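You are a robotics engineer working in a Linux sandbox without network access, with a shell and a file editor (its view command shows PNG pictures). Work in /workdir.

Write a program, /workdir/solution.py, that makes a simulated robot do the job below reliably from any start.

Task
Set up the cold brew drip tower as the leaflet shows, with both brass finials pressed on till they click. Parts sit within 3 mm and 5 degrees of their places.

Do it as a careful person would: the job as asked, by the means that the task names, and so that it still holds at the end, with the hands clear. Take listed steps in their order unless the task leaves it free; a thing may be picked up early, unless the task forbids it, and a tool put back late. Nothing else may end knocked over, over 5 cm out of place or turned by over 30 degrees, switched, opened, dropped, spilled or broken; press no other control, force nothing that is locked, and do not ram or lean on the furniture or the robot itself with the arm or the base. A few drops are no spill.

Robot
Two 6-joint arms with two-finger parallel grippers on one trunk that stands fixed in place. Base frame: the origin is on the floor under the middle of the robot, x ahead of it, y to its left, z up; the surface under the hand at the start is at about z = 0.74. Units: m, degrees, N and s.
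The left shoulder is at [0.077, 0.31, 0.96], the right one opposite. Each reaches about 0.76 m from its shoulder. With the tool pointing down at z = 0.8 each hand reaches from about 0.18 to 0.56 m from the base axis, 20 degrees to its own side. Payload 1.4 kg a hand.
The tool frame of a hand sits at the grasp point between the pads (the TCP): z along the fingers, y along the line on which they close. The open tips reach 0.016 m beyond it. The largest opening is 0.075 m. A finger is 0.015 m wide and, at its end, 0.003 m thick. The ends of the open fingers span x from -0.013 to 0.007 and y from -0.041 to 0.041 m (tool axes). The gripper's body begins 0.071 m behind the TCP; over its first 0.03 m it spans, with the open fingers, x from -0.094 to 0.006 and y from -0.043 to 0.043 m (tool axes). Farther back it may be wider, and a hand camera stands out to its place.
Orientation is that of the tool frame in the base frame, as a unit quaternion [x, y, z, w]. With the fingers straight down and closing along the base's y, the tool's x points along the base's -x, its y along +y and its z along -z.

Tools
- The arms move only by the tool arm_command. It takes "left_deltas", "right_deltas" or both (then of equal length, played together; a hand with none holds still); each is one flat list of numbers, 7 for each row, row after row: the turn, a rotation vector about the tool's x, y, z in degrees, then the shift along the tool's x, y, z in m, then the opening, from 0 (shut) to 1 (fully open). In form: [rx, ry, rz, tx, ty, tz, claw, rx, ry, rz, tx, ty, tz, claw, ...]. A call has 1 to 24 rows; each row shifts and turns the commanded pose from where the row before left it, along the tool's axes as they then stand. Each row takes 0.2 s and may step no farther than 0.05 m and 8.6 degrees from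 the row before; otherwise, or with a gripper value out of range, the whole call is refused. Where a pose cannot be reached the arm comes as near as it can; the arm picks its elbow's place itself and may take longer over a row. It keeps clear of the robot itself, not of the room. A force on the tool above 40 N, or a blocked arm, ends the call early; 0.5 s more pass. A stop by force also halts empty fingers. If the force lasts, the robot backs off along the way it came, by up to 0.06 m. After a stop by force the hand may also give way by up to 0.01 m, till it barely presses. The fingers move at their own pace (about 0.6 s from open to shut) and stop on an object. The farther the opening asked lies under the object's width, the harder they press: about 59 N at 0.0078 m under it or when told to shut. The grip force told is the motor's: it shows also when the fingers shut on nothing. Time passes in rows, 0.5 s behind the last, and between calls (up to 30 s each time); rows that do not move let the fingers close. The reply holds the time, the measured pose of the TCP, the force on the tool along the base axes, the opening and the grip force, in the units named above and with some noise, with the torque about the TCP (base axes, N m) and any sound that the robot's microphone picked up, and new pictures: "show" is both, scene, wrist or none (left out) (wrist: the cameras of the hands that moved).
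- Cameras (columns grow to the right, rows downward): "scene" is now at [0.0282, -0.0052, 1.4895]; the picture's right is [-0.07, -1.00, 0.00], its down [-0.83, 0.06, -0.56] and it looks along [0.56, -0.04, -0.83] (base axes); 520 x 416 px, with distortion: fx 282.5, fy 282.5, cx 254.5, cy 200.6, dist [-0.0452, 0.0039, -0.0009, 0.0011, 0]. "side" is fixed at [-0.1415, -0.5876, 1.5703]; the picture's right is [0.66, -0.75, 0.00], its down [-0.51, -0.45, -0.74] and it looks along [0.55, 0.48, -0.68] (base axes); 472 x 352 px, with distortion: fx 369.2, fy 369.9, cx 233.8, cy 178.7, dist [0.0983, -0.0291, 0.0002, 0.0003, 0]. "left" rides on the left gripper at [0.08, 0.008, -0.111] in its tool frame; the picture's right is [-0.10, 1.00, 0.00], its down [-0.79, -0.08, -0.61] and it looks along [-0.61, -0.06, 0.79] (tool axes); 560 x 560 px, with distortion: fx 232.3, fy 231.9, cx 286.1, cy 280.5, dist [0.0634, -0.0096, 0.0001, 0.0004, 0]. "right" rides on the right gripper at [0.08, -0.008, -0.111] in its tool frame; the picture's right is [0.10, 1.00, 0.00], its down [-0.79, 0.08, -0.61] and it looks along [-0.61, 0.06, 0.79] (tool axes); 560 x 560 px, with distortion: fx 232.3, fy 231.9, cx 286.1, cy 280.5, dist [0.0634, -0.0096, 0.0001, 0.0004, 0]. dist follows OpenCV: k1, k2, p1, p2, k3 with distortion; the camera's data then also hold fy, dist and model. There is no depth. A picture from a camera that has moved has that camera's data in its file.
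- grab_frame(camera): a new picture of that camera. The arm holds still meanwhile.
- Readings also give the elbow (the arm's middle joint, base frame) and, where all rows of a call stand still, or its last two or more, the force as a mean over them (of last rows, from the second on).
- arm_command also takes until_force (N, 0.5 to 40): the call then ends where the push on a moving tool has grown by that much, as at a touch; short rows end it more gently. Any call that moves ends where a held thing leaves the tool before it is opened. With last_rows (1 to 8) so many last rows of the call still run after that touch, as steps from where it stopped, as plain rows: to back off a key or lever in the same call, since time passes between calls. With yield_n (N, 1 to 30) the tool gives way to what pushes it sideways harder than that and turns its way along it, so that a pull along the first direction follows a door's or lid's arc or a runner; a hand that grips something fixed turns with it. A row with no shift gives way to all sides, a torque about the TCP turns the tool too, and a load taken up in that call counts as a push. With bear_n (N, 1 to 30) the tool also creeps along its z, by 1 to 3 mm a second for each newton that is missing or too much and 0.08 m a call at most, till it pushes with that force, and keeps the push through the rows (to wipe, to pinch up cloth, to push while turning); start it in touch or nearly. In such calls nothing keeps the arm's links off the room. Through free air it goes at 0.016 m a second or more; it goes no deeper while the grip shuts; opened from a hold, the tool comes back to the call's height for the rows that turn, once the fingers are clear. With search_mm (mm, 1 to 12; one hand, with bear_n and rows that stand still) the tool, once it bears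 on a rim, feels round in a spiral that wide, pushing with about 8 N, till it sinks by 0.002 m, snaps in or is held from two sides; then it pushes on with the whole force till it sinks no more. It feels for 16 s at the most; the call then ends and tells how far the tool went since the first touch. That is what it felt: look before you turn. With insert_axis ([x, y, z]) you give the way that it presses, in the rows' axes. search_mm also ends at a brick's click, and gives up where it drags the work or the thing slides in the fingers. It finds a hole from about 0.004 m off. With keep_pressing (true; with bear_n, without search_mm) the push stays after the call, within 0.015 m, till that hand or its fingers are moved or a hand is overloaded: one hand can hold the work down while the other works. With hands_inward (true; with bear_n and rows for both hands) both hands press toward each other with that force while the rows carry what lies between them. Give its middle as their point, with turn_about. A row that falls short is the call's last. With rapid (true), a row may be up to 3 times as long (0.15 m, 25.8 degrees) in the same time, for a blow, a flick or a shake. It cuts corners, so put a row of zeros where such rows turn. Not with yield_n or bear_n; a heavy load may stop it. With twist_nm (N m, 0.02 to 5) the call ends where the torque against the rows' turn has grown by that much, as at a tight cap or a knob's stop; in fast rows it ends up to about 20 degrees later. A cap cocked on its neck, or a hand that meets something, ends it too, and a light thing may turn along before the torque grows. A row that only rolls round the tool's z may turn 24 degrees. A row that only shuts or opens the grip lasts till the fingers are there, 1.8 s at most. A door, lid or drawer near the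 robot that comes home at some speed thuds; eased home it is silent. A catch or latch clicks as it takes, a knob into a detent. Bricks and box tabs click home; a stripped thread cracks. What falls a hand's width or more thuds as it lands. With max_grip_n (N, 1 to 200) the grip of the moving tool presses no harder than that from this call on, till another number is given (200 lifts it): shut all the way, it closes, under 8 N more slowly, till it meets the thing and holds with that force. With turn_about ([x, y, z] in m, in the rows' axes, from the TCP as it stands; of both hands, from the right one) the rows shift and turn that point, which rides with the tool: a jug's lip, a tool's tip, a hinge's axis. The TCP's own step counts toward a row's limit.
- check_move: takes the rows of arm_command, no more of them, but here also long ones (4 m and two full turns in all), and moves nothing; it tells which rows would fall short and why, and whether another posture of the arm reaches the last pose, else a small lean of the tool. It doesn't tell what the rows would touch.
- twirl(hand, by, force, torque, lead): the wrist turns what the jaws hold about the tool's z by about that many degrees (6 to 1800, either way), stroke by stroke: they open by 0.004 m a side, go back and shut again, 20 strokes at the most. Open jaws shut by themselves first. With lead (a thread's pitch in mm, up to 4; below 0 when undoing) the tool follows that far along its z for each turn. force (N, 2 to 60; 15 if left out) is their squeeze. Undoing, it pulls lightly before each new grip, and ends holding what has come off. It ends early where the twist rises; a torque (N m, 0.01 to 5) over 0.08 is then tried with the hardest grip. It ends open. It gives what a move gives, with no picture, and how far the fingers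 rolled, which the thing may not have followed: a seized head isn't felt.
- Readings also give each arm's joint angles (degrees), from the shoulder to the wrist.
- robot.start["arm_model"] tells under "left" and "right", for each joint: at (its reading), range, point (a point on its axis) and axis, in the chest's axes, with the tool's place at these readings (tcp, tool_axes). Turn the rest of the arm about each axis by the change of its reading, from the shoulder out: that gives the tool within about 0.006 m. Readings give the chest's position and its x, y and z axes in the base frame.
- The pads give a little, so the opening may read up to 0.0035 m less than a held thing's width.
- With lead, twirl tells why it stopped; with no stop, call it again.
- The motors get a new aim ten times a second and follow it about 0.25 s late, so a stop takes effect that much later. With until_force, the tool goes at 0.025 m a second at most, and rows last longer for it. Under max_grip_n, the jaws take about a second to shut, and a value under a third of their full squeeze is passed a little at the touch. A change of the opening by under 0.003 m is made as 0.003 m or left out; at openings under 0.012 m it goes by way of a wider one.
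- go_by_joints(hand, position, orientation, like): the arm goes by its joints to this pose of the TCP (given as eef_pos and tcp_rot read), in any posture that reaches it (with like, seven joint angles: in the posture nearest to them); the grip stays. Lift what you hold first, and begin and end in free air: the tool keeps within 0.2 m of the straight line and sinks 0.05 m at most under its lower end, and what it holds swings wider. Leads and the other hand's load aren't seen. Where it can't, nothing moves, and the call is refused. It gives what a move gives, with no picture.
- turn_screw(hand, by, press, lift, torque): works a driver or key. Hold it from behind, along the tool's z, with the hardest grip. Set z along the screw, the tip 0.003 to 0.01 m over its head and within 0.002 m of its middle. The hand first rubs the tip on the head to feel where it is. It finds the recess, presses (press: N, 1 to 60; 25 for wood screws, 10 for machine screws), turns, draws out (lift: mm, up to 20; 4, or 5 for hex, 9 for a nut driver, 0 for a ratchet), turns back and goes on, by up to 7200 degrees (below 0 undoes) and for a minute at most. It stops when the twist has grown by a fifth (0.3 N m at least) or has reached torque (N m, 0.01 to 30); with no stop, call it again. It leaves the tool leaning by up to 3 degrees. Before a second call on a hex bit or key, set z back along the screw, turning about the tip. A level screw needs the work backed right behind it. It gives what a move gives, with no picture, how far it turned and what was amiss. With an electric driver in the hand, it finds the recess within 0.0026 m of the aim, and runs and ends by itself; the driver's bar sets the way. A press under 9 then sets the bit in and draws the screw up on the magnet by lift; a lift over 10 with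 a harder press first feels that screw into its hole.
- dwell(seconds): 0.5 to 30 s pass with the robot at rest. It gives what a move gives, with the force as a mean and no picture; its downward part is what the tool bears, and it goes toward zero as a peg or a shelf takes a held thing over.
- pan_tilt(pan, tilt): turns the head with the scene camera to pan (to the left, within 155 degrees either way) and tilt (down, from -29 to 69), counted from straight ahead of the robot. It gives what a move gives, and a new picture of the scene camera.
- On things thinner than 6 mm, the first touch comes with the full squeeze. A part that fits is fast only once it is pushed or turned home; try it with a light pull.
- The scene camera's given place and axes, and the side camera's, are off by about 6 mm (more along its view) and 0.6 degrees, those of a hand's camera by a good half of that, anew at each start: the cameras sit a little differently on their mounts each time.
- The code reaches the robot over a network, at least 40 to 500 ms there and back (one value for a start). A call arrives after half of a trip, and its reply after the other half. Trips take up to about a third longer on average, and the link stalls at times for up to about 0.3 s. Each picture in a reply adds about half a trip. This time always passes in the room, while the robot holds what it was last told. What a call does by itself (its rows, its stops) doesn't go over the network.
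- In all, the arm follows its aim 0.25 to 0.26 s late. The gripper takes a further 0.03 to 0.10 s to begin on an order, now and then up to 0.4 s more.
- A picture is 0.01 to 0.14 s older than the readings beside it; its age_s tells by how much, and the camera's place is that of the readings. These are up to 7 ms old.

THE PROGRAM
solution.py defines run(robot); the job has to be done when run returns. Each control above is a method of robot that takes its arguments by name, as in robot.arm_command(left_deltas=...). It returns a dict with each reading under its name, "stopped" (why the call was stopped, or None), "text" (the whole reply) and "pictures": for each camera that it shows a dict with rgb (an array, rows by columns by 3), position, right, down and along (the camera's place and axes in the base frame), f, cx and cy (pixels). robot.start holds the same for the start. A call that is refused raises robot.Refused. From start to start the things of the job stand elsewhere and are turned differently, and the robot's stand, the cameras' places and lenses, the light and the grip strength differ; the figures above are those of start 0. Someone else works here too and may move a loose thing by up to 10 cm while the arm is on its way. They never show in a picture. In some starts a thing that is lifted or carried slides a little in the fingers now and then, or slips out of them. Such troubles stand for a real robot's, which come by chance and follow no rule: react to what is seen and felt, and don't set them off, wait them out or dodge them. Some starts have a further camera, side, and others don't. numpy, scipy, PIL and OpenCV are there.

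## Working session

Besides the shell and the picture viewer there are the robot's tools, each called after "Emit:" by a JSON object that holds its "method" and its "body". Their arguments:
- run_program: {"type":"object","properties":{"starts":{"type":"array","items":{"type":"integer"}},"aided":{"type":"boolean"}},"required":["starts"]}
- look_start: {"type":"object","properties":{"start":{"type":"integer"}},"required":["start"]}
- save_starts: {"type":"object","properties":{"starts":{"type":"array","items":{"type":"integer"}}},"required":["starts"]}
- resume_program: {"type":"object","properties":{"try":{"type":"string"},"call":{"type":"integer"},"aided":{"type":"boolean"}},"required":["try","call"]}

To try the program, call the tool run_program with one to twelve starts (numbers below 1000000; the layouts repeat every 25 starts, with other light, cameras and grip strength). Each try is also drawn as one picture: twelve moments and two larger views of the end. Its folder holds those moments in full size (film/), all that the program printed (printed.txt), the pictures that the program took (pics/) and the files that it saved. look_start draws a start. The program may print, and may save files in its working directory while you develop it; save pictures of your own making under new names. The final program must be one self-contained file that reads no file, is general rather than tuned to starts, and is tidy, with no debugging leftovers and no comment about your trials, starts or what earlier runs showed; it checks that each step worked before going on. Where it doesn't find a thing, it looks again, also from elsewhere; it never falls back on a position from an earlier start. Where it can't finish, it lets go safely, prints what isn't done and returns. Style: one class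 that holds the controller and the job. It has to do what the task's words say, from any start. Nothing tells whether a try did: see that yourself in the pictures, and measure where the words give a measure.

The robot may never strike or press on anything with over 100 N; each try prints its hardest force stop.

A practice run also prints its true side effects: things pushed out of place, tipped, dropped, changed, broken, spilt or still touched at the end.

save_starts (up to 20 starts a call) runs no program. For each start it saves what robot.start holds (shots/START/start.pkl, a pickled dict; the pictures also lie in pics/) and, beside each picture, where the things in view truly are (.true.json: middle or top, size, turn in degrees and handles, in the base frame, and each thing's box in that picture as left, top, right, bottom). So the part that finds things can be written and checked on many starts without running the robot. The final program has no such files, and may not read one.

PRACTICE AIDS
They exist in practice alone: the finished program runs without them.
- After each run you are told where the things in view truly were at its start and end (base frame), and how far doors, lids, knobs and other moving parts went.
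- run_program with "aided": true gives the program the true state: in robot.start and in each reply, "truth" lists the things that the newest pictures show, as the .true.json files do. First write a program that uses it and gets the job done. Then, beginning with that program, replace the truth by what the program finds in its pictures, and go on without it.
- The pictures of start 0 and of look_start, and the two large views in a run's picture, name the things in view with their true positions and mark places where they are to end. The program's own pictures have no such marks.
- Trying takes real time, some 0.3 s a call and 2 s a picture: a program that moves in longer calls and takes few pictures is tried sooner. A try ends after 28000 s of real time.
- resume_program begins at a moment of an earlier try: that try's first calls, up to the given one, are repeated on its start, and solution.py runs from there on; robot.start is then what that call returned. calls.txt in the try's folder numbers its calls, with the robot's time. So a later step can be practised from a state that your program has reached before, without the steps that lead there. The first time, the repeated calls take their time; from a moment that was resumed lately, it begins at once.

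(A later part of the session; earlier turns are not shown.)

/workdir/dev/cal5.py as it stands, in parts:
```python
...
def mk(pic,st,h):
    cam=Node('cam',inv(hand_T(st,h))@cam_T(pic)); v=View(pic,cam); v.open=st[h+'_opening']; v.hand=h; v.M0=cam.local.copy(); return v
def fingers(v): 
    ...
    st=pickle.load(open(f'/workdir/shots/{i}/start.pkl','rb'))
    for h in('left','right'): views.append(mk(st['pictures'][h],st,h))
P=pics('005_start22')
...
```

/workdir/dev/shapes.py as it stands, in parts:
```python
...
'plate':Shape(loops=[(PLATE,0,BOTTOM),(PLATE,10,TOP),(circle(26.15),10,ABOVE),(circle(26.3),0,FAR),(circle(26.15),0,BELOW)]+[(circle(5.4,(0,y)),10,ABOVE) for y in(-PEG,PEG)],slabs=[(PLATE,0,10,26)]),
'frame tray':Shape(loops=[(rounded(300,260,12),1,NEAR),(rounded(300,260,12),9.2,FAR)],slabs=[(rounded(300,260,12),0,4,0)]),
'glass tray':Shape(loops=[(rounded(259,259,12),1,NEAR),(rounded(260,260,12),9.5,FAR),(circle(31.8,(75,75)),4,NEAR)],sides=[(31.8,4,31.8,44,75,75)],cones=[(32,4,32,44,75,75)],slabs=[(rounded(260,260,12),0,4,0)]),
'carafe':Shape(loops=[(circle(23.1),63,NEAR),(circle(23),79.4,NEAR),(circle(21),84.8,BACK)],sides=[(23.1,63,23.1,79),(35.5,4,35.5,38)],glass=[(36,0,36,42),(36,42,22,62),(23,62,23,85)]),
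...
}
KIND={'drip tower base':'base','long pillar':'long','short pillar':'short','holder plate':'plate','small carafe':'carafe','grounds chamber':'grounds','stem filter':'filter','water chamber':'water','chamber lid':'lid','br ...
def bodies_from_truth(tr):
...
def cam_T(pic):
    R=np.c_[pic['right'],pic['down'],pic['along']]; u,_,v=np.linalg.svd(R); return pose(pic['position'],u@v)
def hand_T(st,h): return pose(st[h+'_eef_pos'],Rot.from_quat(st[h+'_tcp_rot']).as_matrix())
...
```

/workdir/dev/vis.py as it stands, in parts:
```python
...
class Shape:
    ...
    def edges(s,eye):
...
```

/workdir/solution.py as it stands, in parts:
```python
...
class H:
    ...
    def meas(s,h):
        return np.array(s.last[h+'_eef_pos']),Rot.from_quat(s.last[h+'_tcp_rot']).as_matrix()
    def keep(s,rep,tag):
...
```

View /workdir/v/a.png

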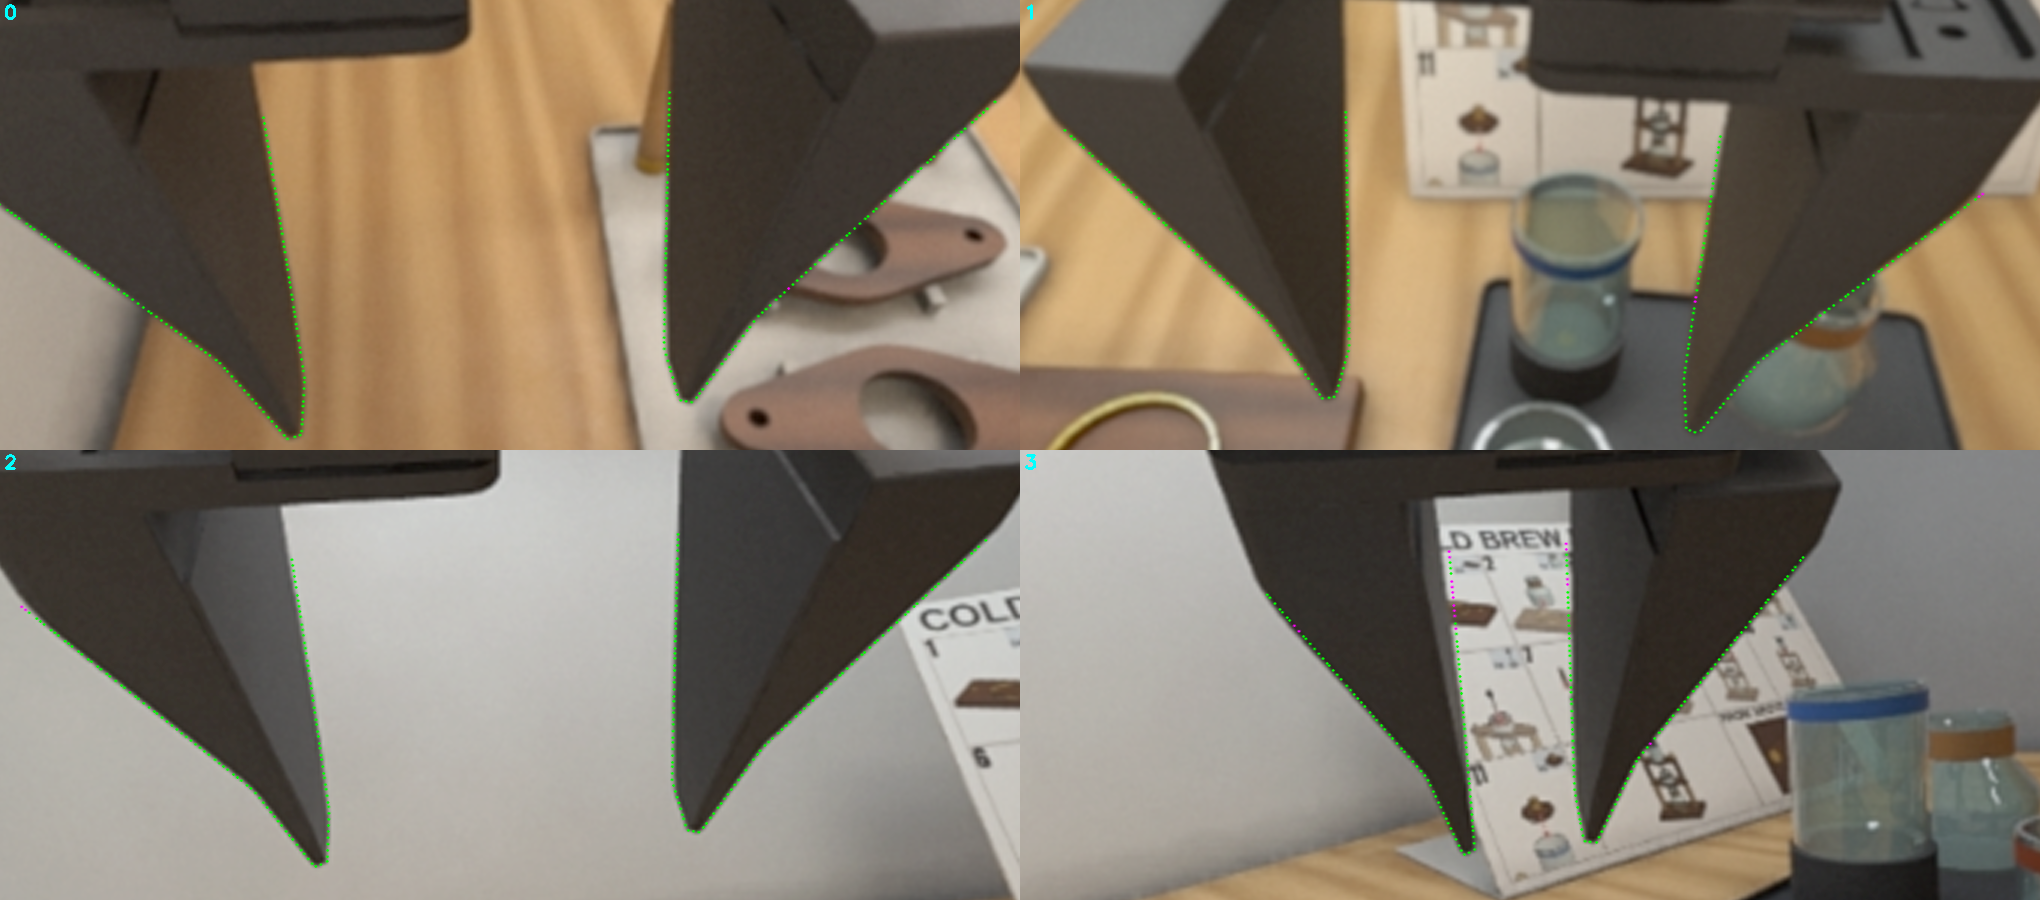

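```bash
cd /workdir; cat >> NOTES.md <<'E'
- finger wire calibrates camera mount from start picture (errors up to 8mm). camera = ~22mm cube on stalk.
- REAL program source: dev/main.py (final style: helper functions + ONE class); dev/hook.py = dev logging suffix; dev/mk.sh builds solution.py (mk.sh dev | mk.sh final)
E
cat > dev/main.py <<'E'
"""Sets up the cold brew drip tower.

Every thing on the table has a known shape. Its place is found by laying that shape's edges over the
pictures; the same fit tells where the hand truly is, and how a part sits between the fingers.
Shapes are written in mm, everything else is in m and radians unless it says otherwise.
"""
from types import SimpleNamespace

import cv2
import numpy as np
from scipy.spatial.transform import Rotation

MM = 1e-3
DEG = np.pi / 180
UP = np.array([0.0, 0.0, 1.0])
TABLE = 0.74
HANDS = ("left", "right")


# ---------------------------------------------------------------- poses

def pose(p=(0, 0, 0), R=None):
    T = np.eye(4)
    T[:3, 3] = p
    if R is not None:
        T[:3, :3] = R
    return T


def turn(vector):
    return cv2.Rodrigues(np.asarray(vector, float))[0]


def inv(T):
    return pose(-T[:3, :3].T @ T[:3, 3], T[:3, :3].T)


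def apply(T, points):
    return np.asarray(points) @ T[:3, :3].T + T[:3, 3]


def exp6(twist):
    return pose(twist[:3], turn(twist[3:]))


def log6(T):
    return np.r_[T[:3, 3], Rotation.from_matrix(T[:3, :3]).as_rotvec()]


def adjoint(T):
    """Carries a small twist from the frame T into the frame that T is given in."""
    R = T[:3, :3]
    return np.block([[R, np.cross(T[:3, 3], R.T).T], [np.zeros((3, 3)), R]])


def shifted(T, offset):
    return pose(T[:3, 3] + offset, T[:3, :3])


def between(A, B, share):
    twist = log6(inv(A) @ B)
    return A @ exp6(twist * share)


def spread(xy, z, tilt, yaw):
    """How far a pose may be off, from mm and degrees."""
    return np.diag([xy * MM, xy * MM, z * MM, tilt * DEG, tilt * DEG, yaw * DEG])


def heading_of(T):
    return np.arctan2(-T[0, 1], T[1, 1])


def tilt_of(T):
    return np.arccos(np.clip(T[2, 2], -1, 1))


def tool_axes(heading, pitch):
    """Fingers leaning by pitch from straight down toward heading, closing along a level line."""
    return turn(UP * heading) @ turn([0, -pitch, 0]) @ np.diag([-1.0, 1.0, -1.0])


def node(name, local, parent=None, shape=None, **more):
    return SimpleNamespace(name=name, local=local, parent=parent, shape=shape, **more)


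def world(n):
    return n.local if n.parent is None else world(n.parent) @ n.local


def lineage(n):
    return [] if n is None else [n.name] + lineage(n.parent)


def attach(n, parent):
    T = world(n)
    n.parent = parent
    n.local = T if parent is None else inv(world(parent)) @ T


# ---------------------------------------------------------------- shapes

# Where a level outline shows as an edge: on the side near the eye or far from it, as the top or bottom
# edge of a wall, only from above or below, or only as the part of a top that stands against what is behind.
NEAR, FAR, TOP, BOTTOM, ABOVE, BELOW, SKYLINE, ALWAYS = range(8)


def circle(r, y=0, x=0, n=48):
    angle = np.arange(n) * 2 * np.pi / n
    return np.c_[np.cos(angle), np.sin(angle)] * r + [x, y]


def hull(*discs):
    points = np.vstack([circle(r, y, x, 96) for x, y, r in discs])
    return cv2.convexHull(points.astype(np.float32))[:, 0].astype(float)


def rounded(length, width, r):
    return hull(*[(i * (length / 2 - r), j * (width / 2 - r), r) for i in (-1, 1) for j in (-1, 1)])


def make_shape(loops=(), flanks=(), cones=(), glass=(), slabs=(), wire=()):
    """loops: level outlines (outline, z, where seen). flanks: round walls whose sides show as edges.
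    cones, glass: the round solids (r0, z0, r1, z1, x, y). slabs: flat solids (outline, z0, z1, hole).
    wire: a line that always shows."""
    rows = []
    for line, z, seen in loops:
        line = np.vstack([line, line[:1]])
        run = np.r_[0, np.cumsum(np.linalg.norm(np.diff(line, axis=0), axis=1))]
        n = int(max(24, run[-1]))
        at = (np.arange(n) + 0.5) * run[-1] / n
        xy = np.c_[np.interp(at, run, line[:, 0]), np.interp(at, run, line[:, 1])]
        along = np.roll(xy, -1, 0) - np.roll(xy, 1, 0)
        along /= np.linalg.norm(along, axis=1)[:, None]
        rows.append(np.c_[xy, np.full(n, z), along, np.zeros(n), np.full(n, run[-1] / n), np.full(n, seen)])
    for a, b in zip(wire[:-1], wire[1:]):
        length = np.linalg.norm(b - a)
        n = int(2 * length)
        at = (np.arange(n)[:, None] + 0.5) / n
        rows.append(np.c_[a + at * (b - a), np.tile([*(b - a) / length, length / n, ALWAYS], (n, 1))])
    rows = np.vstack(rows)
    flanks, cones, glass = [[np.array(c + (0,) * (6 - len(c))) * MM for c in group]
                            for group in (flanks, cones, glass)]
    planes = []
    for line, z0, z1, hole in slabs:
        line = cv2.approxPolyDP(line.astype(np.float32), 0.6, True)[:, 0].astype(float)
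        side = np.roll(line, -1, 0) - line
        normal = np.c_[side[:, 1], -side[:, 0], np.zeros(len(side))] / np.linalg.norm(side, axis=1)[:, None]
        reach = np.r_[np.sum(normal[:, :2] * line, 1), z1, -z0] - 0.5
        planes.append((np.vstack([normal, UP, -UP]), reach * MM, hole * MM))
    skin = [rows[::12, :3] * MM]
    for r0, z0, r1, z1, x, y in cones + glass:
        for t in np.linspace(0, 1, int((z1 - z0) / 0.015) + 2):
            skin.append(np.c_[circle(r0 + t * (r1 - r0), y, x, 10), np.full(10, z0 + t * (z1 - z0))])
    skin = np.vstack(skin)
    centre = (skin.min(0) + skin.max(0)) / 2
    return SimpleNamespace(points=rows[:, :3] * MM, along=rows[:, 3:6], length=rows[:, 6] * MM, seen=rows[:, 7],
                           flanks=flanks, cones=cones, glass=glass, slabs=planes, skin=skin, centre=centre,
                           radius=np.linalg.norm(skin - centre, axis=1).max() + 0.004)


def pillar_shape(h):
    return make_shape(
        loops=[(circle(11.9), 0, BOTTOM), (circle(12), 12, NEAR), (circle(11.95), h, TOP),
               (circle(3.7), h + 21.8, SKYLINE)],
        flanks=[(11.85, 0, 11.85, h), (4.88, h, 4.88, h + 20)], cones=[(12, 0, 12, h), (5, h, 5, h + 21)])


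PEGS = (-75, 75)
PLATE = hull((0, 0, 42), *[(0, y, 17) for y in PEGS])
BOARD = rounded(123, 198, 3)
SHAPES = {
    "base": make_shape(
        loops=[(rounded(124.2, 199.2, 3), 3.3, NEAR), (BOARD, 21.3, FAR), (circle(41), 22, NEAR),
               (circle(38.8), 29, FAR), (circle(41), 28.6, NEAR), (circle(36.7), 22, FAR)]
        + [(circle(4.8, y), 22, NEAR) for y in PEGS] + [(circle(3.4, y), 35.9, SKYLINE) for y in PEGS],
        flanks=[(4.85, 22, 4.85, 34, 0, y) for y in PEGS], cones=[(5, 22, 5, 35, 0, y) for y in PEGS],
        slabs=[(BOARD, 3, 21.5, 0)]),
    "frame tray": make_shape(
        loops=[(rounded(301, 261, 12), 1.3, NEAR), (rounded(300, 260, 12), 9.2, FAR)],
        slabs=[(rounded(300, 260, 12), 0, 4, 0)]),
    "glass tray": make_shape(
        loops=[(rounded(259, 259, 12), 1, NEAR), (rounded(260, 260, 12), 9.5, FAR), (circle(31.8, 75, 75), 4, NEAR)],
        flanks=[(31.8, 4, 31.8, 44, 75, 75)], cones=[(32, 4, 32, 44, 75, 75)],
        slabs=[(rounded(260, 260, 12), 0, 4, 0)]),
    "long pillar": pillar_shape(115),
    "short pillar": pillar_shape(90),
    "plate": make_shape(
        loops=[(PLATE, 0, BOTTOM), (PLATE, 10, TOP), (circle(26.15), 10, ABOVE), (circle(26.3), 0, FAR),
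               (circle(26.15), 0, BELOW)] + [(circle(5.4, y), 10, ABOVE) for y in PEGS],
        slabs=[(PLATE, 0, 10, 26)]),
    "carafe": make_shape(
        loops=[(circle(23.1), 63, NEAR), (circle(23.1), 79.7, NEAR), (circle(21), 84.8, SKYLINE)],
        flanks=[(23.1, 63, 23.1, 79), (35.5, 4, 35.5, 38)],
        glass=[(36, 0, 36, 42), (36, 42, 22, 62), (23, 62, 23, 85)]),
    "grounds chamber": make_shape(
        loops=[(circle(29.5), 47.8, NEAR), (circle(29.4), 56.1, NEAR), (circle(29), 59.5, SKYLINE)],
        flanks=[(29.6, 48, 29.6, 56), (29.2, 25, 29.2, 48), (25.3, 2, 25.3, 22)],
        glass=[(25, 0, 25, 24), (29, 24, 29, 60)]),
    "water chamber": make_shape(
        loops=[(circle(29.6), 103, NEAR), (circle(29.7), 111.5, NEAR), (circle(29), 114.5, SKYLINE)],
        flanks=[(29.5, 103, 29.5, 111), (29, 42, 29, 103)],
        glass=[(6, 0, 6, 15), (25, 15, 25, 38), (29, 38, 29, 115)]),
    "filter": make_shape(
        loops=[(circle(21), 3.6, ABOVE), (circle(6.3), 62.6, BOTTOM), (circle(6.5), 78.3, SKYLINE)],
        flanks=[(7.1, 64, 7.1, 77), (1.7, 4, 1.7, 62)], cones=[(7, 63, 7, 79), (21, 0, 21, 3.5)]),
    "lid": make_shape(
        loops=[(circle(29.5), 7.5, BOTTOM), (circle(29.6), 13.2, SKYLINE), (circle(8.5), 15, NEAR),
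               (circle(7.4), 32.7, SKYLINE)],
        flanks=[(8.6, 15, 8.6, 31)], cones=[(8.6, 15, 8.6, 32), (30, 8, 30, 13), (24, 0, 24, 8)]),
    "finial": make_shape(
        loops=[(circle(10.8), 0, BOTTOM), (circle(3), 28.6, SKYLINE)],
        flanks=[(10.85, 0, 10.85, 17), (10.85, 17, 9.3, 23.5), (9.3, 23.5, 6, 27.2)],
        cones=[(11, 0, 11, 18), (11, 18, 6, 28)]),
}
FINGER_OUTLINE = np.array([(-36.9, 0, -29.1), (-7.2, 0, 13.9), (5.3, 0, 14.7), (6.3, 2.4, 14.4),
                           (6.5, 7.15, -12.7), (7.9, 22.6, -54.1)])
FINGER_CORNERS = np.array([(-7, 0, 15), (6, 0, 15), (-7, 3, 15), (6, 3, 15), (7, 0, -62), (7, 27, -62),
                           (8, 23, -53), (-58, 0, -58), (-58, 26, -58)]) * MM

# The parts as they come in their trays: kind, tray, place in the tray.
KIT = [("long pillar", "frame tray", (115, 90, 4)), ("long pillar", "frame tray", (115, 30, 4)),
       ("short pillar", "frame tray", (115, -30, 4)), ("short pillar", "frame tray", (115, -90, 4)),
       ("plate", "frame tray", (-95, 0, 16)), ("plate", "frame tray", (20, 0, 16)),
       ("carafe", "glass tray", (75, -45, 4)), ("grounds chamber", "glass tray", (-20, 80, 4)),
       ("filter", "glass tray", (-20, -5, 4)), ("water chamber", "glass tray", (75, 75, 6)),
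       ("lid", "glass tray", (-20, -88, 4)), ("finial", "glass tray", (-95, 40, 4)),
       ("finial", "glass tray", (-95, -40, 4))]

# The leaflet's steps: kind, and the place of its foot on the base (y, z).
STEPS = [("carafe", 0, 22), ("long pillar", -75, 22), ("long pillar", 75, 22), ("plate", 0, 137),
         ("grounds chamber", 0, 124), ("filter", 0, 127), ("short pillar", -75, 147), ("short pillar", 75, 147),
         ("plate", 0, 237), ("finial", 75, 247), ("finial", -75, 247), ("water chamber", 0, 209), ("lid", 0, 317)]


def handling(width, heights, ahead, pitch, depth, gap):
    """width: across the grip. heights: of the grip above the foot, best first. ahead: of the grip from the TCP.
    pitch: the best lean of the fingers (degrees). depth: how far the part goes onto its seat. gap: opening to come by."""
    return SimpleNamespace(width=width * MM, heights=np.array(heights) * MM, ahead=ahead * MM, pitch=pitch * DEG,
                           depth=depth * MM, gap=gap * MM)


HANDLING = {
    "carafe": handling(46, [74], 5, 40, 7, 72),
    "long pillar": handling(24, [70, 85], 0, 45, 14, 46),
    "short pillar": handling(24, [58, 70], 0, 45, 12, 46),
    "plate": handling(67, [5.5], 5, 30, 22, 75),
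    "grounds chamber": handling(59, [50], 0, 40, 23, 75),
    "filter": handling(14, [71], 7, 40, 57, 36),
    "finial": handling(22, [13], 7, 35, 12, 44),
    "water chamber": handling(59, [100], 0, 50, 38, 75),
    "lid": handling(17, [26.5], 7, 40, 7, 40),
}


def visible_edges(shape, eye):
    """Points, directions and lengths of the edges that face an eye given in the shape's frame."""
    sight = eye - shape.points
    facing = (sight[:, 0] * shape.along[:, 1] - sight[:, 1] * shape.along[:, 0]) \
        / np.linalg.norm(sight[:, :2], axis=1).clip(1e-6)
    above = sight[:, 2] > 0
    shows = np.choose(shape.seen.astype(int), [
        facing > 0.05, (facing < -0.05) & above, above | (facing > 0), ~above | (facing > 0), above, ~above,
        (facing < 0) == above, True])
    points, along, length = [shape.points[shows]], [shape.along[shows]], [shape.length[shows]]
    for r0, z0, r1, z1, x, y in shape.flanks:
        e = eye - [x, y, 0]
        graze = (r0 + (r1 - r0) * (e[2] - z0) / (z1 - z0)) / max(np.hypot(*e[:2]), 1e-6)
        if abs(graze) >= 1:
            continue
        size = np.hypot(r1 - r0, z1 - z0)
        n = int(max(2, size / MM))
        at = (np.arange(n)[:, None] + 0.5) / n
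        for side in (-1, 1):
            angle = np.arctan2(e[1], e[0]) + side * np.arccos(graze)
            out = np.array([np.cos(angle), np.sin(angle), 0])
            a, b = out * r0 + [x, y, z0], out * r1 + [x, y, z1]
            points.append(a + at * (b - a))
            along.append(np.tile(side * (b - a) / size, (n, 1)))
            length.append(np.full(n, size / n))
    return np.concatenate(points), np.concatenate(along), np.concatenate(length)


def hidden_by(shape, eye, points, own):
    """Which points the shape hides from the eye, all in the shape's frame."""
    ray = points - eye
    end = 1 - MM / np.linalg.norm(ray, axis=1)
    rise = np.where(np.abs(ray[:, 2]) < 1e-9, 1e-9, ray[:, 2])
    hidden = np.zeros(len(points), bool)
    grow = -0.4 * MM if own else 0.0
    for r0, z0, r1, z1, x, y in shape.cones + ([] if own else shape.glass):
        a, b = (z0 - grow - eye[2]) / rise, (z1 + grow - eye[2]) / rise
        first, last = np.maximum(np.minimum(a, b), 0), np.minimum(np.maximum(a, b), end)
        slope = (r1 - r0) / (z1 - z0)
        r, dr, e = r0 + grow + slope * (eye[2] - z0), slope * rise, eye[:2] - [x, y]
        A, B, C = ray[:, 0] ** 2 + ray[:, 1] ** 2 - dr ** 2, ray[:, :2] @ e - r * dr, e @ e - r * r
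        nearest = np.clip(-B / np.where(np.abs(A) < 1e-12, 1e-12, A), first, last)
        hidden |= (first < last) & (np.minimum.reduce([A * t * t + 2 * B * t + C for t in (first, last, nearest)]) < 0)
    for normals, reach, hole in shape.slabs:
        speed = ray @ normals.T
        speed = np.where(np.abs(speed) < 1e-9, 1e-9, speed)
        t = (reach - normals @ eye) / speed
        first = np.where(speed < 0, t, 0).max(1).clip(0)
        last = np.minimum(np.where(speed > 0, t, 1).min(1), end)
        widest = np.maximum(*[np.linalg.norm(eye[:2] + u[:, None] * ray[:, :2], axis=1) for u in (first, last)])
        hidden |= (first < last) & (widest > hole + 0.3 * MM)
    return hidden


def distance_to(shape, points):
    """Distance of points in the shape's frame from its solids; below zero inside."""
    best = np.full(points.shape[:-1], np.inf)
    height = points[..., 2]
    parts = []
    for r0, z0, r1, z1, x, y in shape.cones + shape.glass:
        r = r0 + (r1 - r0) * np.clip((height - z0) / (z1 - z0), 0, 1)
        parts.append((np.hypot(points[..., 0] - x, points[..., 1] - y) - r, np.maximum(z0 - height, height - z1)))
    for normals, reach, hole in shape.slabs:
        beyond = points @ normals.T - reach
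        aside = beyond[..., :-2].max(-1)
        if hole:
            aside = np.maximum(aside, hole - np.hypot(points[..., 0], points[..., 1]))
        parts.append((aside, beyond[..., -2:].max(-1)))
    for aside, beyond in parts:
        best = np.minimum(best, np.hypot(aside.clip(0), beyond.clip(0)) + np.maximum(aside, beyond).clip(None, 0))
    return best


def gripper_balls(opening):
    """The hand as balls in the tool frame (x, y, z, radius): the fingers, and all behind them."""
    fingers = []
    for z in (14, 6, -4, -16, -30, -44, -58):
        back, thick = -7 - 0.7 * (14 - z), np.interp(z, (-54, -13, 15), (23, 7, 2.4))
        for x in np.linspace(back, 6, int((6 - back) / 14) + 2):
            fingers += [(x, side * (opening / MM / 2 + y), z, 1) for side in (-1, 1) for y in (0, thick)]
    half = max(43, opening / MM / 2 + 27) - 8
    body = [(x, y, z, 9) for x in np.linspace(-86, -1, 6) for y in np.linspace(-half, half, 7) for z in (-69, -92)]
    body += [(-44, 0, z, 33) for z in range(-115, -260, -25)] + [(-100, 0, -165, 40), (86, 0, -119, 23)]
    body += [(x, 0, -122, 6) for x in range(0, 70, 10)]
    return np.array(fingers) * MM, np.array(body) * MM


# ---------------------------------------------------------------- pictures

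def make_view(picture, camera):
    height, width = picture["rgb"].shape[:2]
    return SimpleNamespace(
        camera=camera, image=picture["rgb"].astype(np.float32), size=np.array([width, height]),
        focal=np.array([picture["f"], picture.get("fy", picture["f"])]),
        middle=np.array([picture["cx"], picture["cy"]]), dist=np.asarray(picture.get("dist", np.zeros(5)), float),
        free=np.ones((height, width), np.uint8), responses={})


def camera_pose(picture):
    u, _, v = np.linalg.svd(np.c_[picture["right"], picture["down"], picture["along"]])
    return pose(picture["position"], u @ v)


def pixels(view, points):
    """Pixels of points in the camera's frame."""
    depth = np.maximum(points[..., 2], 1e-3)
    x, y = points[..., 0] / depth, points[..., 1] / depth
    k1, k2, p1, p2, k3 = view.dist
    r2 = x * x + y * y
    q = np.minimum(r2, 3.5)
    gain = 1 + q * (k1 + q * (k2 + q * k3))
    return np.stack([x * gain + 2 * p1 * x * y + p2 * (r2 + 2 * x * x),
                     y * gain + p1 * (r2 + 2 * y * y) + 2 * p2 * x * y], -1) * view.focal + view.middle


def usable(view, uv):
    """Whether pixels lie in the picture and clear of the robot, and their whole-number places."""
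    inside = (uv[..., 0] > 3) & (uv[..., 0] < view.size[0] - 4) & (uv[..., 1] > 3) & (uv[..., 1] < view.size[1] - 4)
    whole = np.where(inside[..., None], uv, 0).round().astype(int)
    return inside & (view.free[whole[..., 1], whole[..., 0]] > 0), whole


def mask_own_gripper(view, opening):
    blocked = np.zeros_like(view.free)
    solids = [(FINGER_CORNERS + [0, opening / 2, 0]) * [1, side, 1] for side in (-1, 1)]
    half = max(0.043, opening / 2 + 0.027)
    solids.append([(x, y, z) for x in (0.008, -0.094) for y in (-half, half) for z in (-0.061, -0.11)])
    solids.append([(x, y, z) for x in (-0.012, -0.07) for y in (-0.03, 0.03) for z in (-0.1, -0.17)])
    for corners in solids:
        uv = pixels(view, apply(inv(view.camera.local), corners)).clip(-2000, 2000)
        cv2.fillConvexPoly(blocked, cv2.convexHull(uv.round().astype(np.int32)), 1)
    view.free = 1 - cv2.dilate(blocked, np.ones((5, 5), np.uint8))


def edge_samples(view, things, blockers, spacing):
    """For each thing, evenly spaced points on those of its edges that the picture should show."""
    camera = world(view.camera)
    eye = camera[:3, 3]
    solids = [(b, world(b)) for b in blockers]
    found = []
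    for thing in things:
        T = world(thing)
        points, along, length = visible_edges(thing.shape, apply(inv(T), eye))
        M = inv(camera) @ T
        seen = apply(M, points)
        uv = pixels(view, seen)
        step = pixels(view, seen + along @ M[:3, :3].T * 1e-4) - uv
        speed = np.linalg.norm(step, axis=1).clip(1e-9)
        count = np.floor(np.cumsum(np.minimum(speed * length / 1e-4 / spacing, 1)))
        keep = np.flatnonzero((np.diff(count, prepend=0) > 0) & (seen[:, 2] > 0.02) & usable(view, uv)[0])
        places = apply(T, points[keep])
        rays = (places - eye) / np.linalg.norm(places - eye, axis=1)[:, None]
        clear = np.ones(len(keep), bool)
        for blocker, B in solids:
            centre = apply(B, blocker.shape.centre) - eye
            near = clear & (centre @ centre - (rays @ centre) ** 2 < blocker.shape.radius ** 2)
            if near.any():
                back = inv(B)
                clear[near] = ~hidden_by(blocker.shape, apply(back, eye), apply(back, places[near]), blocker is thing)
        keep = keep[clear]
        if len(keep):
            found.append(SimpleNamespace(view=view, thing=thing, points=points[keep], along=along[keep], uv=uv[keep],
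                                         normal=np.c_[-step[keep, 1], step[keep, 0]] / speed[keep, None]))
    return found


def find_edges(samples, reach):
    """Notes the colour steps across each sample: how far off they lie and how clear they are."""
    offsets = np.arange(-reach - 2, reach + 2.01, 0.5)
    across = samples.uv[:, None] + offsets[:, None] * samples.normal[:, None]
    aside = samples.normal[:, None, ::-1] * [1, -1]
    colours = sum(cv2.remap(samples.view.image, (across + k * aside).astype(np.float32), None, cv2.INTER_CUBIC,
                            borderMode=cv2.BORDER_REPLICATE) for k in (-1.2, 0, 1.2)) / 3
    colours = (colours[:, :-2] + 2 * colours[:, 1:-1] + colours[:, 2:]) / 4
    step = np.linalg.norm(colours[:, 3:] - colours[:, :-3], axis=2) / 1.5
    level = (colours[:, 4:-1] + colours[:, 1:-4]).mean(2) / 2
    a, b, c = step[:, :-2], step[:, 1:-1], step[:, 2:]
    contrast = b / (2.5 + 0.03 * level)
    peak = (b > a) & (b >= c) & (contrast > 0.7)
    samples.offsets = np.where(peak, offsets[3:-4] + 0.25 + 0.25 * (a - c) / np.minimum(a - 2 * b + c, -1e-6), 0)
    samples.clarity = np.where(peak, contrast ** 2 / (contrast ** 2 + 4), 0)


def edge_equations(samples, loose, scale):
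    """Misfit of the samples in pixels, its weights, and how it changes with each loose node."""
    view = samples.view
    places = apply(world(samples.thing), samples.points)
    camera = world(view.camera)
    seen = apply(inv(camera), places)
    uv = pixels(view, seen)
    misfit = samples.offsets - np.sum((uv - samples.uv) * samples.normal, 1)[:, None]
    likely = samples.clarity * np.exp(-0.5 * (misfit / scale) ** 2)
    best = np.arange(len(uv)), likely.argmax(1)
    samples.match = likely[best]
    weight = likely[best] / (likely.sum(1) + 0.15) * np.sqrt(samples.clarity[best]) / max(scale, 0.7) ** 2
    pull = np.stack([np.sum((pixels(view, seen + 1e-5 * axis) - uv) * samples.normal, 1) / 1e-5
                     for axis in np.eye(3)], 1) @ camera[:3, :3].T
    moved, moving = lineage(samples.thing), lineage(view.camera)
    columns, slopes = [], []
    for k, (n, leeway, _) in enumerate(loose):
        sign = (n.name in moved) - (n.name in moving)
        if sign:
            T = world(n)
            slopes.append(sign * np.c_[pull @ T[:3, :3], np.cross(places - T[:3, 3], pull) @ T[:3, :3]] @ leeway)
            columns += range(6 * k, 6 * k + 6)
    return misfit[best], weight, columns, np.hstack(slopes) if slopes else np.zeros((len(uv), 0))


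def fit(views, things, loose, blockers=None, scales=(3, 2, 1.3, 0.9)):
    """Moves the loose nodes (node, leeway, expected pose) till the things' edges lie on the pictures' edges.
    Returns each thing's match (0 to 1) with its number of samples, and each loose node's covariance."""
    leeways = [np.linalg.inv(leeway + 1e-8 * np.eye(6)) for _, leeway, _ in loose]
    for scale in scales:
        groups = [s for view in views for s in edge_samples(view, things, blockers or things, 3.0)]
        for samples in groups:
            find_edges(samples, np.ceil(2.5 * scale + 1))
        for _ in range(3):
            H = np.eye(6 * len(loose))
            g = -np.concatenate([back @ log6(inv(expected) @ n.local) for (n, _, expected), back in zip(loose, leeways)])
            for samples in groups:
                misfit, weight, columns, slopes = edge_equations(samples, loose, scale)
                H[np.ix_(columns, columns)] += slopes.T @ (slopes * weight[:, None])
                g[columns] += slopes.T @ (weight * misfit)
            step = np.linalg.solve(H, g).reshape(-1, 6)
            for (n, leeway, _), change in zip(loose, step):
                n.local = n.local @ exp6(leeway @ change)
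    result = SimpleNamespace(match={}, count={}, doubt={}, groups=groups)
    for thing in things:
        matches = np.concatenate([s.match for s in groups if s.thing is thing] + [[]])
        result.count[thing.name] = len(matches)
        result.match[thing.name] = matches.sum() / max(len(matches), 1)
    result.total = sum(result.match[name] * count for name, count in result.count.items())
    result.mean = result.total / max(sum(result.count.values()), 1)
    covariance = np.linalg.inv(H)
    for k, (n, leeway, _) in enumerate(loose):
        result.doubt[n.name] = leeway @ covariance[6 * k:6 * k + 6, 6 * k:6 * k + 6] @ leeway.T
    return result


def edge_response(view, blur):
    """For twelve directions, how near each pixel is to an edge across that direction."""
    if blur not in view.responses:
        smooth = cv2.GaussianBlur(np.log(view.image + 40), (0, 0), 0.9)
        gx, gy = cv2.Sobel(smooth, -1, 1, 0) / 8, cv2.Sobel(smooth, -1, 0, 1) / 8
        xx, xy, yy = (gx * gx).sum(2), (gx * gy).sum(2), (gy * gy).sum(2)
        angle = 0.5 * np.arctan2(2 * xy, xx - yy)
        strength = (xx + yy) / (xx + yy + 0.06 ** 2) * view.free
        disc = cv2.getStructuringElement(cv2.MORPH_ELLIPSE, (2 * blur + 1, 2 * blur + 1))
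        view.responses[blur] = np.stack([
            cv2.GaussianBlur(cv2.dilate(strength * np.cos(angle - k * np.pi / 12) ** 16, disc), (0, 0), 0.6 * blur)
            for k in range(12)])
    return view.responses[blur]


def guesses(view, things, n, leeway, tries=2000, keep=4, blur=3):
    """The poses of a node, within its leeway, at which the things' edges agree best with the picture."""
    groups = edge_samples(view, things, things, 6.0)
    if not groups:
        return [n.local]
    T = world(n)
    ends = [np.vstack([apply(inv(T) @ world(s.thing), s.points + reach * s.along) for s in groups])
            for reach in (0, 1e-3)]
    chosen = np.linspace(0, len(ends[0]) - 1, min(len(ends[0]), 250)).astype(int)
    ends = np.stack(ends)[:, None, chosen]
    response = edge_response(view, blur)
    to_camera = inv(world(view.camera)) @ T
    moves_camera = n.name in lineage(view.camera)

    def agreement(draws):
        twist = draws @ leeway.T
        R = Rotation.from_rotvec(twist[:, 3:]).as_matrix()
        moved = (ends - twist[:, None, :3]) @ R if moves_camera else ends @ R.transpose(0, 2, 1) + twist[:, None, :3]
        uv, beside = pixels(view, apply(to_camera, moved))
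        way = beside - uv
        bins = np.round(np.arctan2(way[..., 0], -way[..., 1]) * 12 / np.pi).astype(int) % 12
        good, whole = usable(view, uv)
        return np.where(good, response[bins, whole[..., 1], whole[..., 0]], 0.15).mean(1) - 0.002 * (draws ** 2).sum(1)

    random = np.random.default_rng(0)
    used = np.abs(leeway).sum(0) > 1e-6
    draws = random.normal(size=(tries, 6)) * used
    draws[0] = 0
    scores = np.concatenate([agreement(part) for part in np.array_split(draws, tries // 1000 + 1)])
    for shrink in (0.25, 0.1, 0.04):
        best = draws[np.argsort(-scores)[:30]]
        draws = np.vstack([best, np.repeat(best, 15, 0) + random.normal(size=(450, 6)) * used * shrink])
        scores = agreement(draws)
    distinct = []
    for draw in draws[np.argsort(-scores)[:150]]:
        if all(np.linalg.norm(draw - other) > 0.3 for other in distinct):
            distinct.append(draw)
    return [n.local @ exp6(leeway @ draw) for draw in distinct[:keep]]


def locate(view, things, n, leeway, blockers=None, **search):
    """Puts a node at the pose that fits best of all within its leeway."""
    expected, best = n.local, None
    for guess in guesses(view, things, n, leeway, **search):
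        n.local = guess
        result = fit([view], things, [(n, 2 * leeway, expected)], blockers, scales=(2.5, 1.5, 0.9))
        result.worth = result.total / (sum(result.count.values()) + 20)
        if best is None or result.worth > best.worth:
            best, best.local = result, n.local
    n.local = best.local
    return best


# ---------------------------------------------------------------- the arms

JOINT_LIMITS = np.array([(-148, 148), (-88, 118), (2, 175), (-88, 88), (2, 178), (-118, 118)]) * DEG
UPPER_ARM, FOREARM, WRIST, HAND, CRANK, ELBOW_BEND = 0.264, 0.2523, 0.074, 0.166, 0.044, 13.77 * DEG


def side_of(hand):
    return 1 if hand == "left" else -1


def arm_foot(hand):
    return np.array([0.06, 0.3 * side_of(hand), 0.96])


def bearing(hand, point):
    return np.arctan2(*(point - arm_foot(hand))[1::-1])


def posture(hand, T):
    """The arm at a tool pose: a point and the axis of each joint, and the room left to the nearest limit."""
    x, z = T[:3, 0], T[:3, 2]
    wrist = T[:3, 3] - CRANK * x - HAND * z
    swing = bearing(hand, wrist)
    out, across = np.array([np.cos(swing), np.sin(swing), 0]), np.array([-np.sin(swing), np.cos(swing), 0])
    lean = np.arctan2(z @ out, z[2]) % (2 * np.pi)
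    shoulder = arm_foot(hand) + 0.02 * out
    bend = wrist - WRIST * (np.sin(lean) * out + np.cos(lean) * UP)
    r, h = (bend - shoulder) @ out, (bend - shoulder)[2]
    elbow = np.arccos(np.clip((r * r + h * h - UPPER_ARM ** 2 - FOREARM ** 2) / (2 * UPPER_ARM * FOREARM), -1, 1))
    lift = np.arctan2(r, h) - np.arctan2(FOREARM * np.sin(elbow), UPPER_ARM + FOREARM * np.cos(elbow))
    yaw_axis = np.cos(lean) * out - np.sin(lean) * UP
    roll = np.arctan2(x @ np.cross(z, yaw_axis), x @ yaw_axis)
    angles = np.array([swing, lift, elbow + ELBOW_BEND, lean - lift - elbow - ELBOW_BEND,
                       np.arccos(np.clip(z @ across, -1, 1)), roll])
    room = min(np.min(angles - JOINT_LIMITS[:, 0]), np.min(JOINT_LIMITS[:, 1] - angles),
               (UPPER_ARM + FOREARM - np.hypot(r, h)) * DEG / (2 * MM))
    points = [arm_foot(hand), shoulder, shoulder + UPPER_ARM * (np.sin(lift) * out + np.cos(lift) * UP), bend,
              wrist, wrist]
    return SimpleNamespace(points=np.array(points), axes=np.array([UP, across, across, across, yaw_axis, z]),
                           room=room, across=across)


def error_terms(hand, T):
    """How the true tool pose may differ from a reading T, one column for each cause at its usual size:
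    joint zeros, sag under weight, a shift of the measured room, and the camera's mount."""
    arm = posture(hand, T)
    R, p = T[:3, :3], T[:3, 3]
    joints = np.r_[(np.cross(arm.axes, p - arm.points) @ R).T, (arm.axes @ R).T]
    weights = [(10, arm.points[1:3].mean(0), 1), (10, arm.points[2:4].mean(0), 2), (5, arm.points[4], 3),
               (7, apply(T, [-0.04, 0, -0.1]), 5)]
    torque = np.array([sum(w * np.cross(UP, at - arm.points[j]) @ arm.axes[j] for w, at, last in weights if last >= j)
                       for j in range(6)])
    room = adjoint(inv(T) @ pose([0.45, 0, TABLE])) @ spread(8, 3, 0.1, 0.6)
    return np.hstack([joints * 2.5 * DEG, joints * torque * 0.15 * DEG, room, spread(1, 1, 0.3, 0.3)])


LOCAL_ERROR = spread(0.8, 0.8, 0.15, 0.15) ** 2
CHANCE_ERROR = spread(0.5, 0.5, 0.08, 0.08) ** 2


def likeness(A, B):
    """Near 1 for tool poses in which the arm errs alike, falling to 0 with their distance."""
    return np.exp(-np.sum((A[:3, 3] - B[:3, 3]) ** 2) / 0.15 ** 2 - np.sum((A[:3, :3] - B[:3, :3]) ** 2) / 0.7 ** 2)
E
cat > dev/job.py <<'E'


class DripTower:
    """Finds the parts, and stacks them in the leaflet's order."""

    def __init__(self, robot):
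        self.robot = robot
        self.state = robot.start
        self.things = {}
        self.parts = []
        self.arms = {}
        for hand in HANDS:
            tool = node(hand, self.reading(hand))
            picture = robot.start["pictures"][hand]
            camera = node(hand + " camera", inv(tool.local) @ camera_pose(picture), tool)
            self.arms[hand] = SimpleNamespace(tool=tool, camera=camera, claw=1.0, held=None, lessons=[], model=None,
                                              last=None, parked=False)
            self.find_mount(hand, picture)
            for y in (-0.15, 0.15):
                T = pose([0.42, 0.2 * side_of(hand) + y, 0.88], tool_axes(0, 0.3))
                self.learn(hand, T, np.zeros(6), spread(6, 6, 4, 4) ** 2)

    # ------------------------------------------------------------ where the hands truly are

    def reading(self, hand):
        return pose(self.state[hand + "_eef_pos"], Rotation.from_quat(self.state[hand + "_tcp_rot"]).as_matrix())

    def opening(self, hand):
        return self.state[hand + "_opening"]

    def find_mount(self, hand, picture):
        """Finds how the camera sits on the hand from the outline of the open fingers."""
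        arm = self.arms[hand]
        fingers = [node(f"finger {side}", pose([0, side * self.opening(hand) / 2, 0]), arm.tool,
                        make_shape(wire=FINGER_OUTLINE * [1, side, 1])) for side in (-1, 1)]
        return locate(make_view(picture, arm.camera), fingers, arm.camera, spread(3.5, 3.5, 0.2, 0.2)).mean

    def learn(self, hand, reading, error, doubt):
        """Adds a seen error of the reading to the arm's error model, a Gaussian process."""
        arm = self.arms[hand]
        arm.lessons = arm.lessons[-39:] + [(reading, error_terms(hand, reading), error, doubt + CHANCE_ERROR)]
        readings, terms, errors, doubts = zip(*arm.lessons)
        terms = np.vstack(terms)
        K = terms @ terms.T + np.kron([[likeness(a, b) for a in readings] for b in readings], LOCAL_ERROR)
        for k, doubt in enumerate(doubts):
            K[6 * k:6 * k + 6, 6 * k:6 * k + 6] += doubt
        back = np.linalg.inv(K)
        arm.model = SimpleNamespace(readings=readings, terms=terms, back=back, weights=back @ np.concatenate(errors))

    def expected_error(self, hand, reading):
        """The error of a reading, as a twist in the tool frame, and its covariance."""
        model = self.arms[hand].model
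        terms = error_terms(hand, reading)
        link = terms @ model.terms.T + np.kron([likeness(reading, other) for other in model.readings], LOCAL_ERROR)
        return link @ model.weights, terms @ terms.T + LOCAL_ERROR + CHANCE_ERROR - link @ model.back @ link.T

    def error_at(self, hand, reading):
        """The expected error, with what the newest picture showed beyond it."""
        error, last = self.expected_error(hand, reading)[0], self.arms[hand].last
        return exp6(error if last is None else error + likeness(reading, last[0]) ** 2 * last[1])

    def reading_for(self, hand, true):
        reading = true
        for _ in range(2):
            reading = true @ inv(self.error_at(hand, reading))
        return reading

    def tool(self, hand):
        return self.arms[hand].tool.local

    # ------------------------------------------------------------ moving

    def command(self, hand, rows, **options):
        self.state = self.robot.arm_command(**{hand + "_deltas": np.ravel(rows).tolist()}, **options)
        arm = self.arms[hand]
        arm.tool.local = self.reading(hand) @ self.error_at(hand, self.reading(hand))
        return self.state["stopped"]

    def move(self, hand, targets, step=0.03, settle=False, **options):
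        """Goes through true tool poses. With settle, the last millimetres always come from the same side,
        which takes up the play of the first joint. Returns why it was stopped, if it was."""
        arm = self.arms[hand]
        arm.parked = False
        goals = [self.reading_for(hand, T) for T in targets]
        legs = [(goal, step) for goal in goals]
        if settle:
            aside = shifted(goals[-1], 0.005 * posture(hand, goals[-1]).across * side_of(hand))
            legs[-1:] = [(aside, step), (aside, step), (goals[-1], 0.002)]
        rows, here = [], self.reading(hand)
        for goal, pace in legs:
            way = log6(inv(here) @ goal)
            n = int(np.ceil(max(np.linalg.norm(way[:3]) / pace, np.linalg.norm(way[3:]) / (6 * DEG), 1)))
            shares = np.r_[0.4, np.ones(n - 1), 0.45, 0.15] if n > 1 and pace > 0.01 else np.ones(n)
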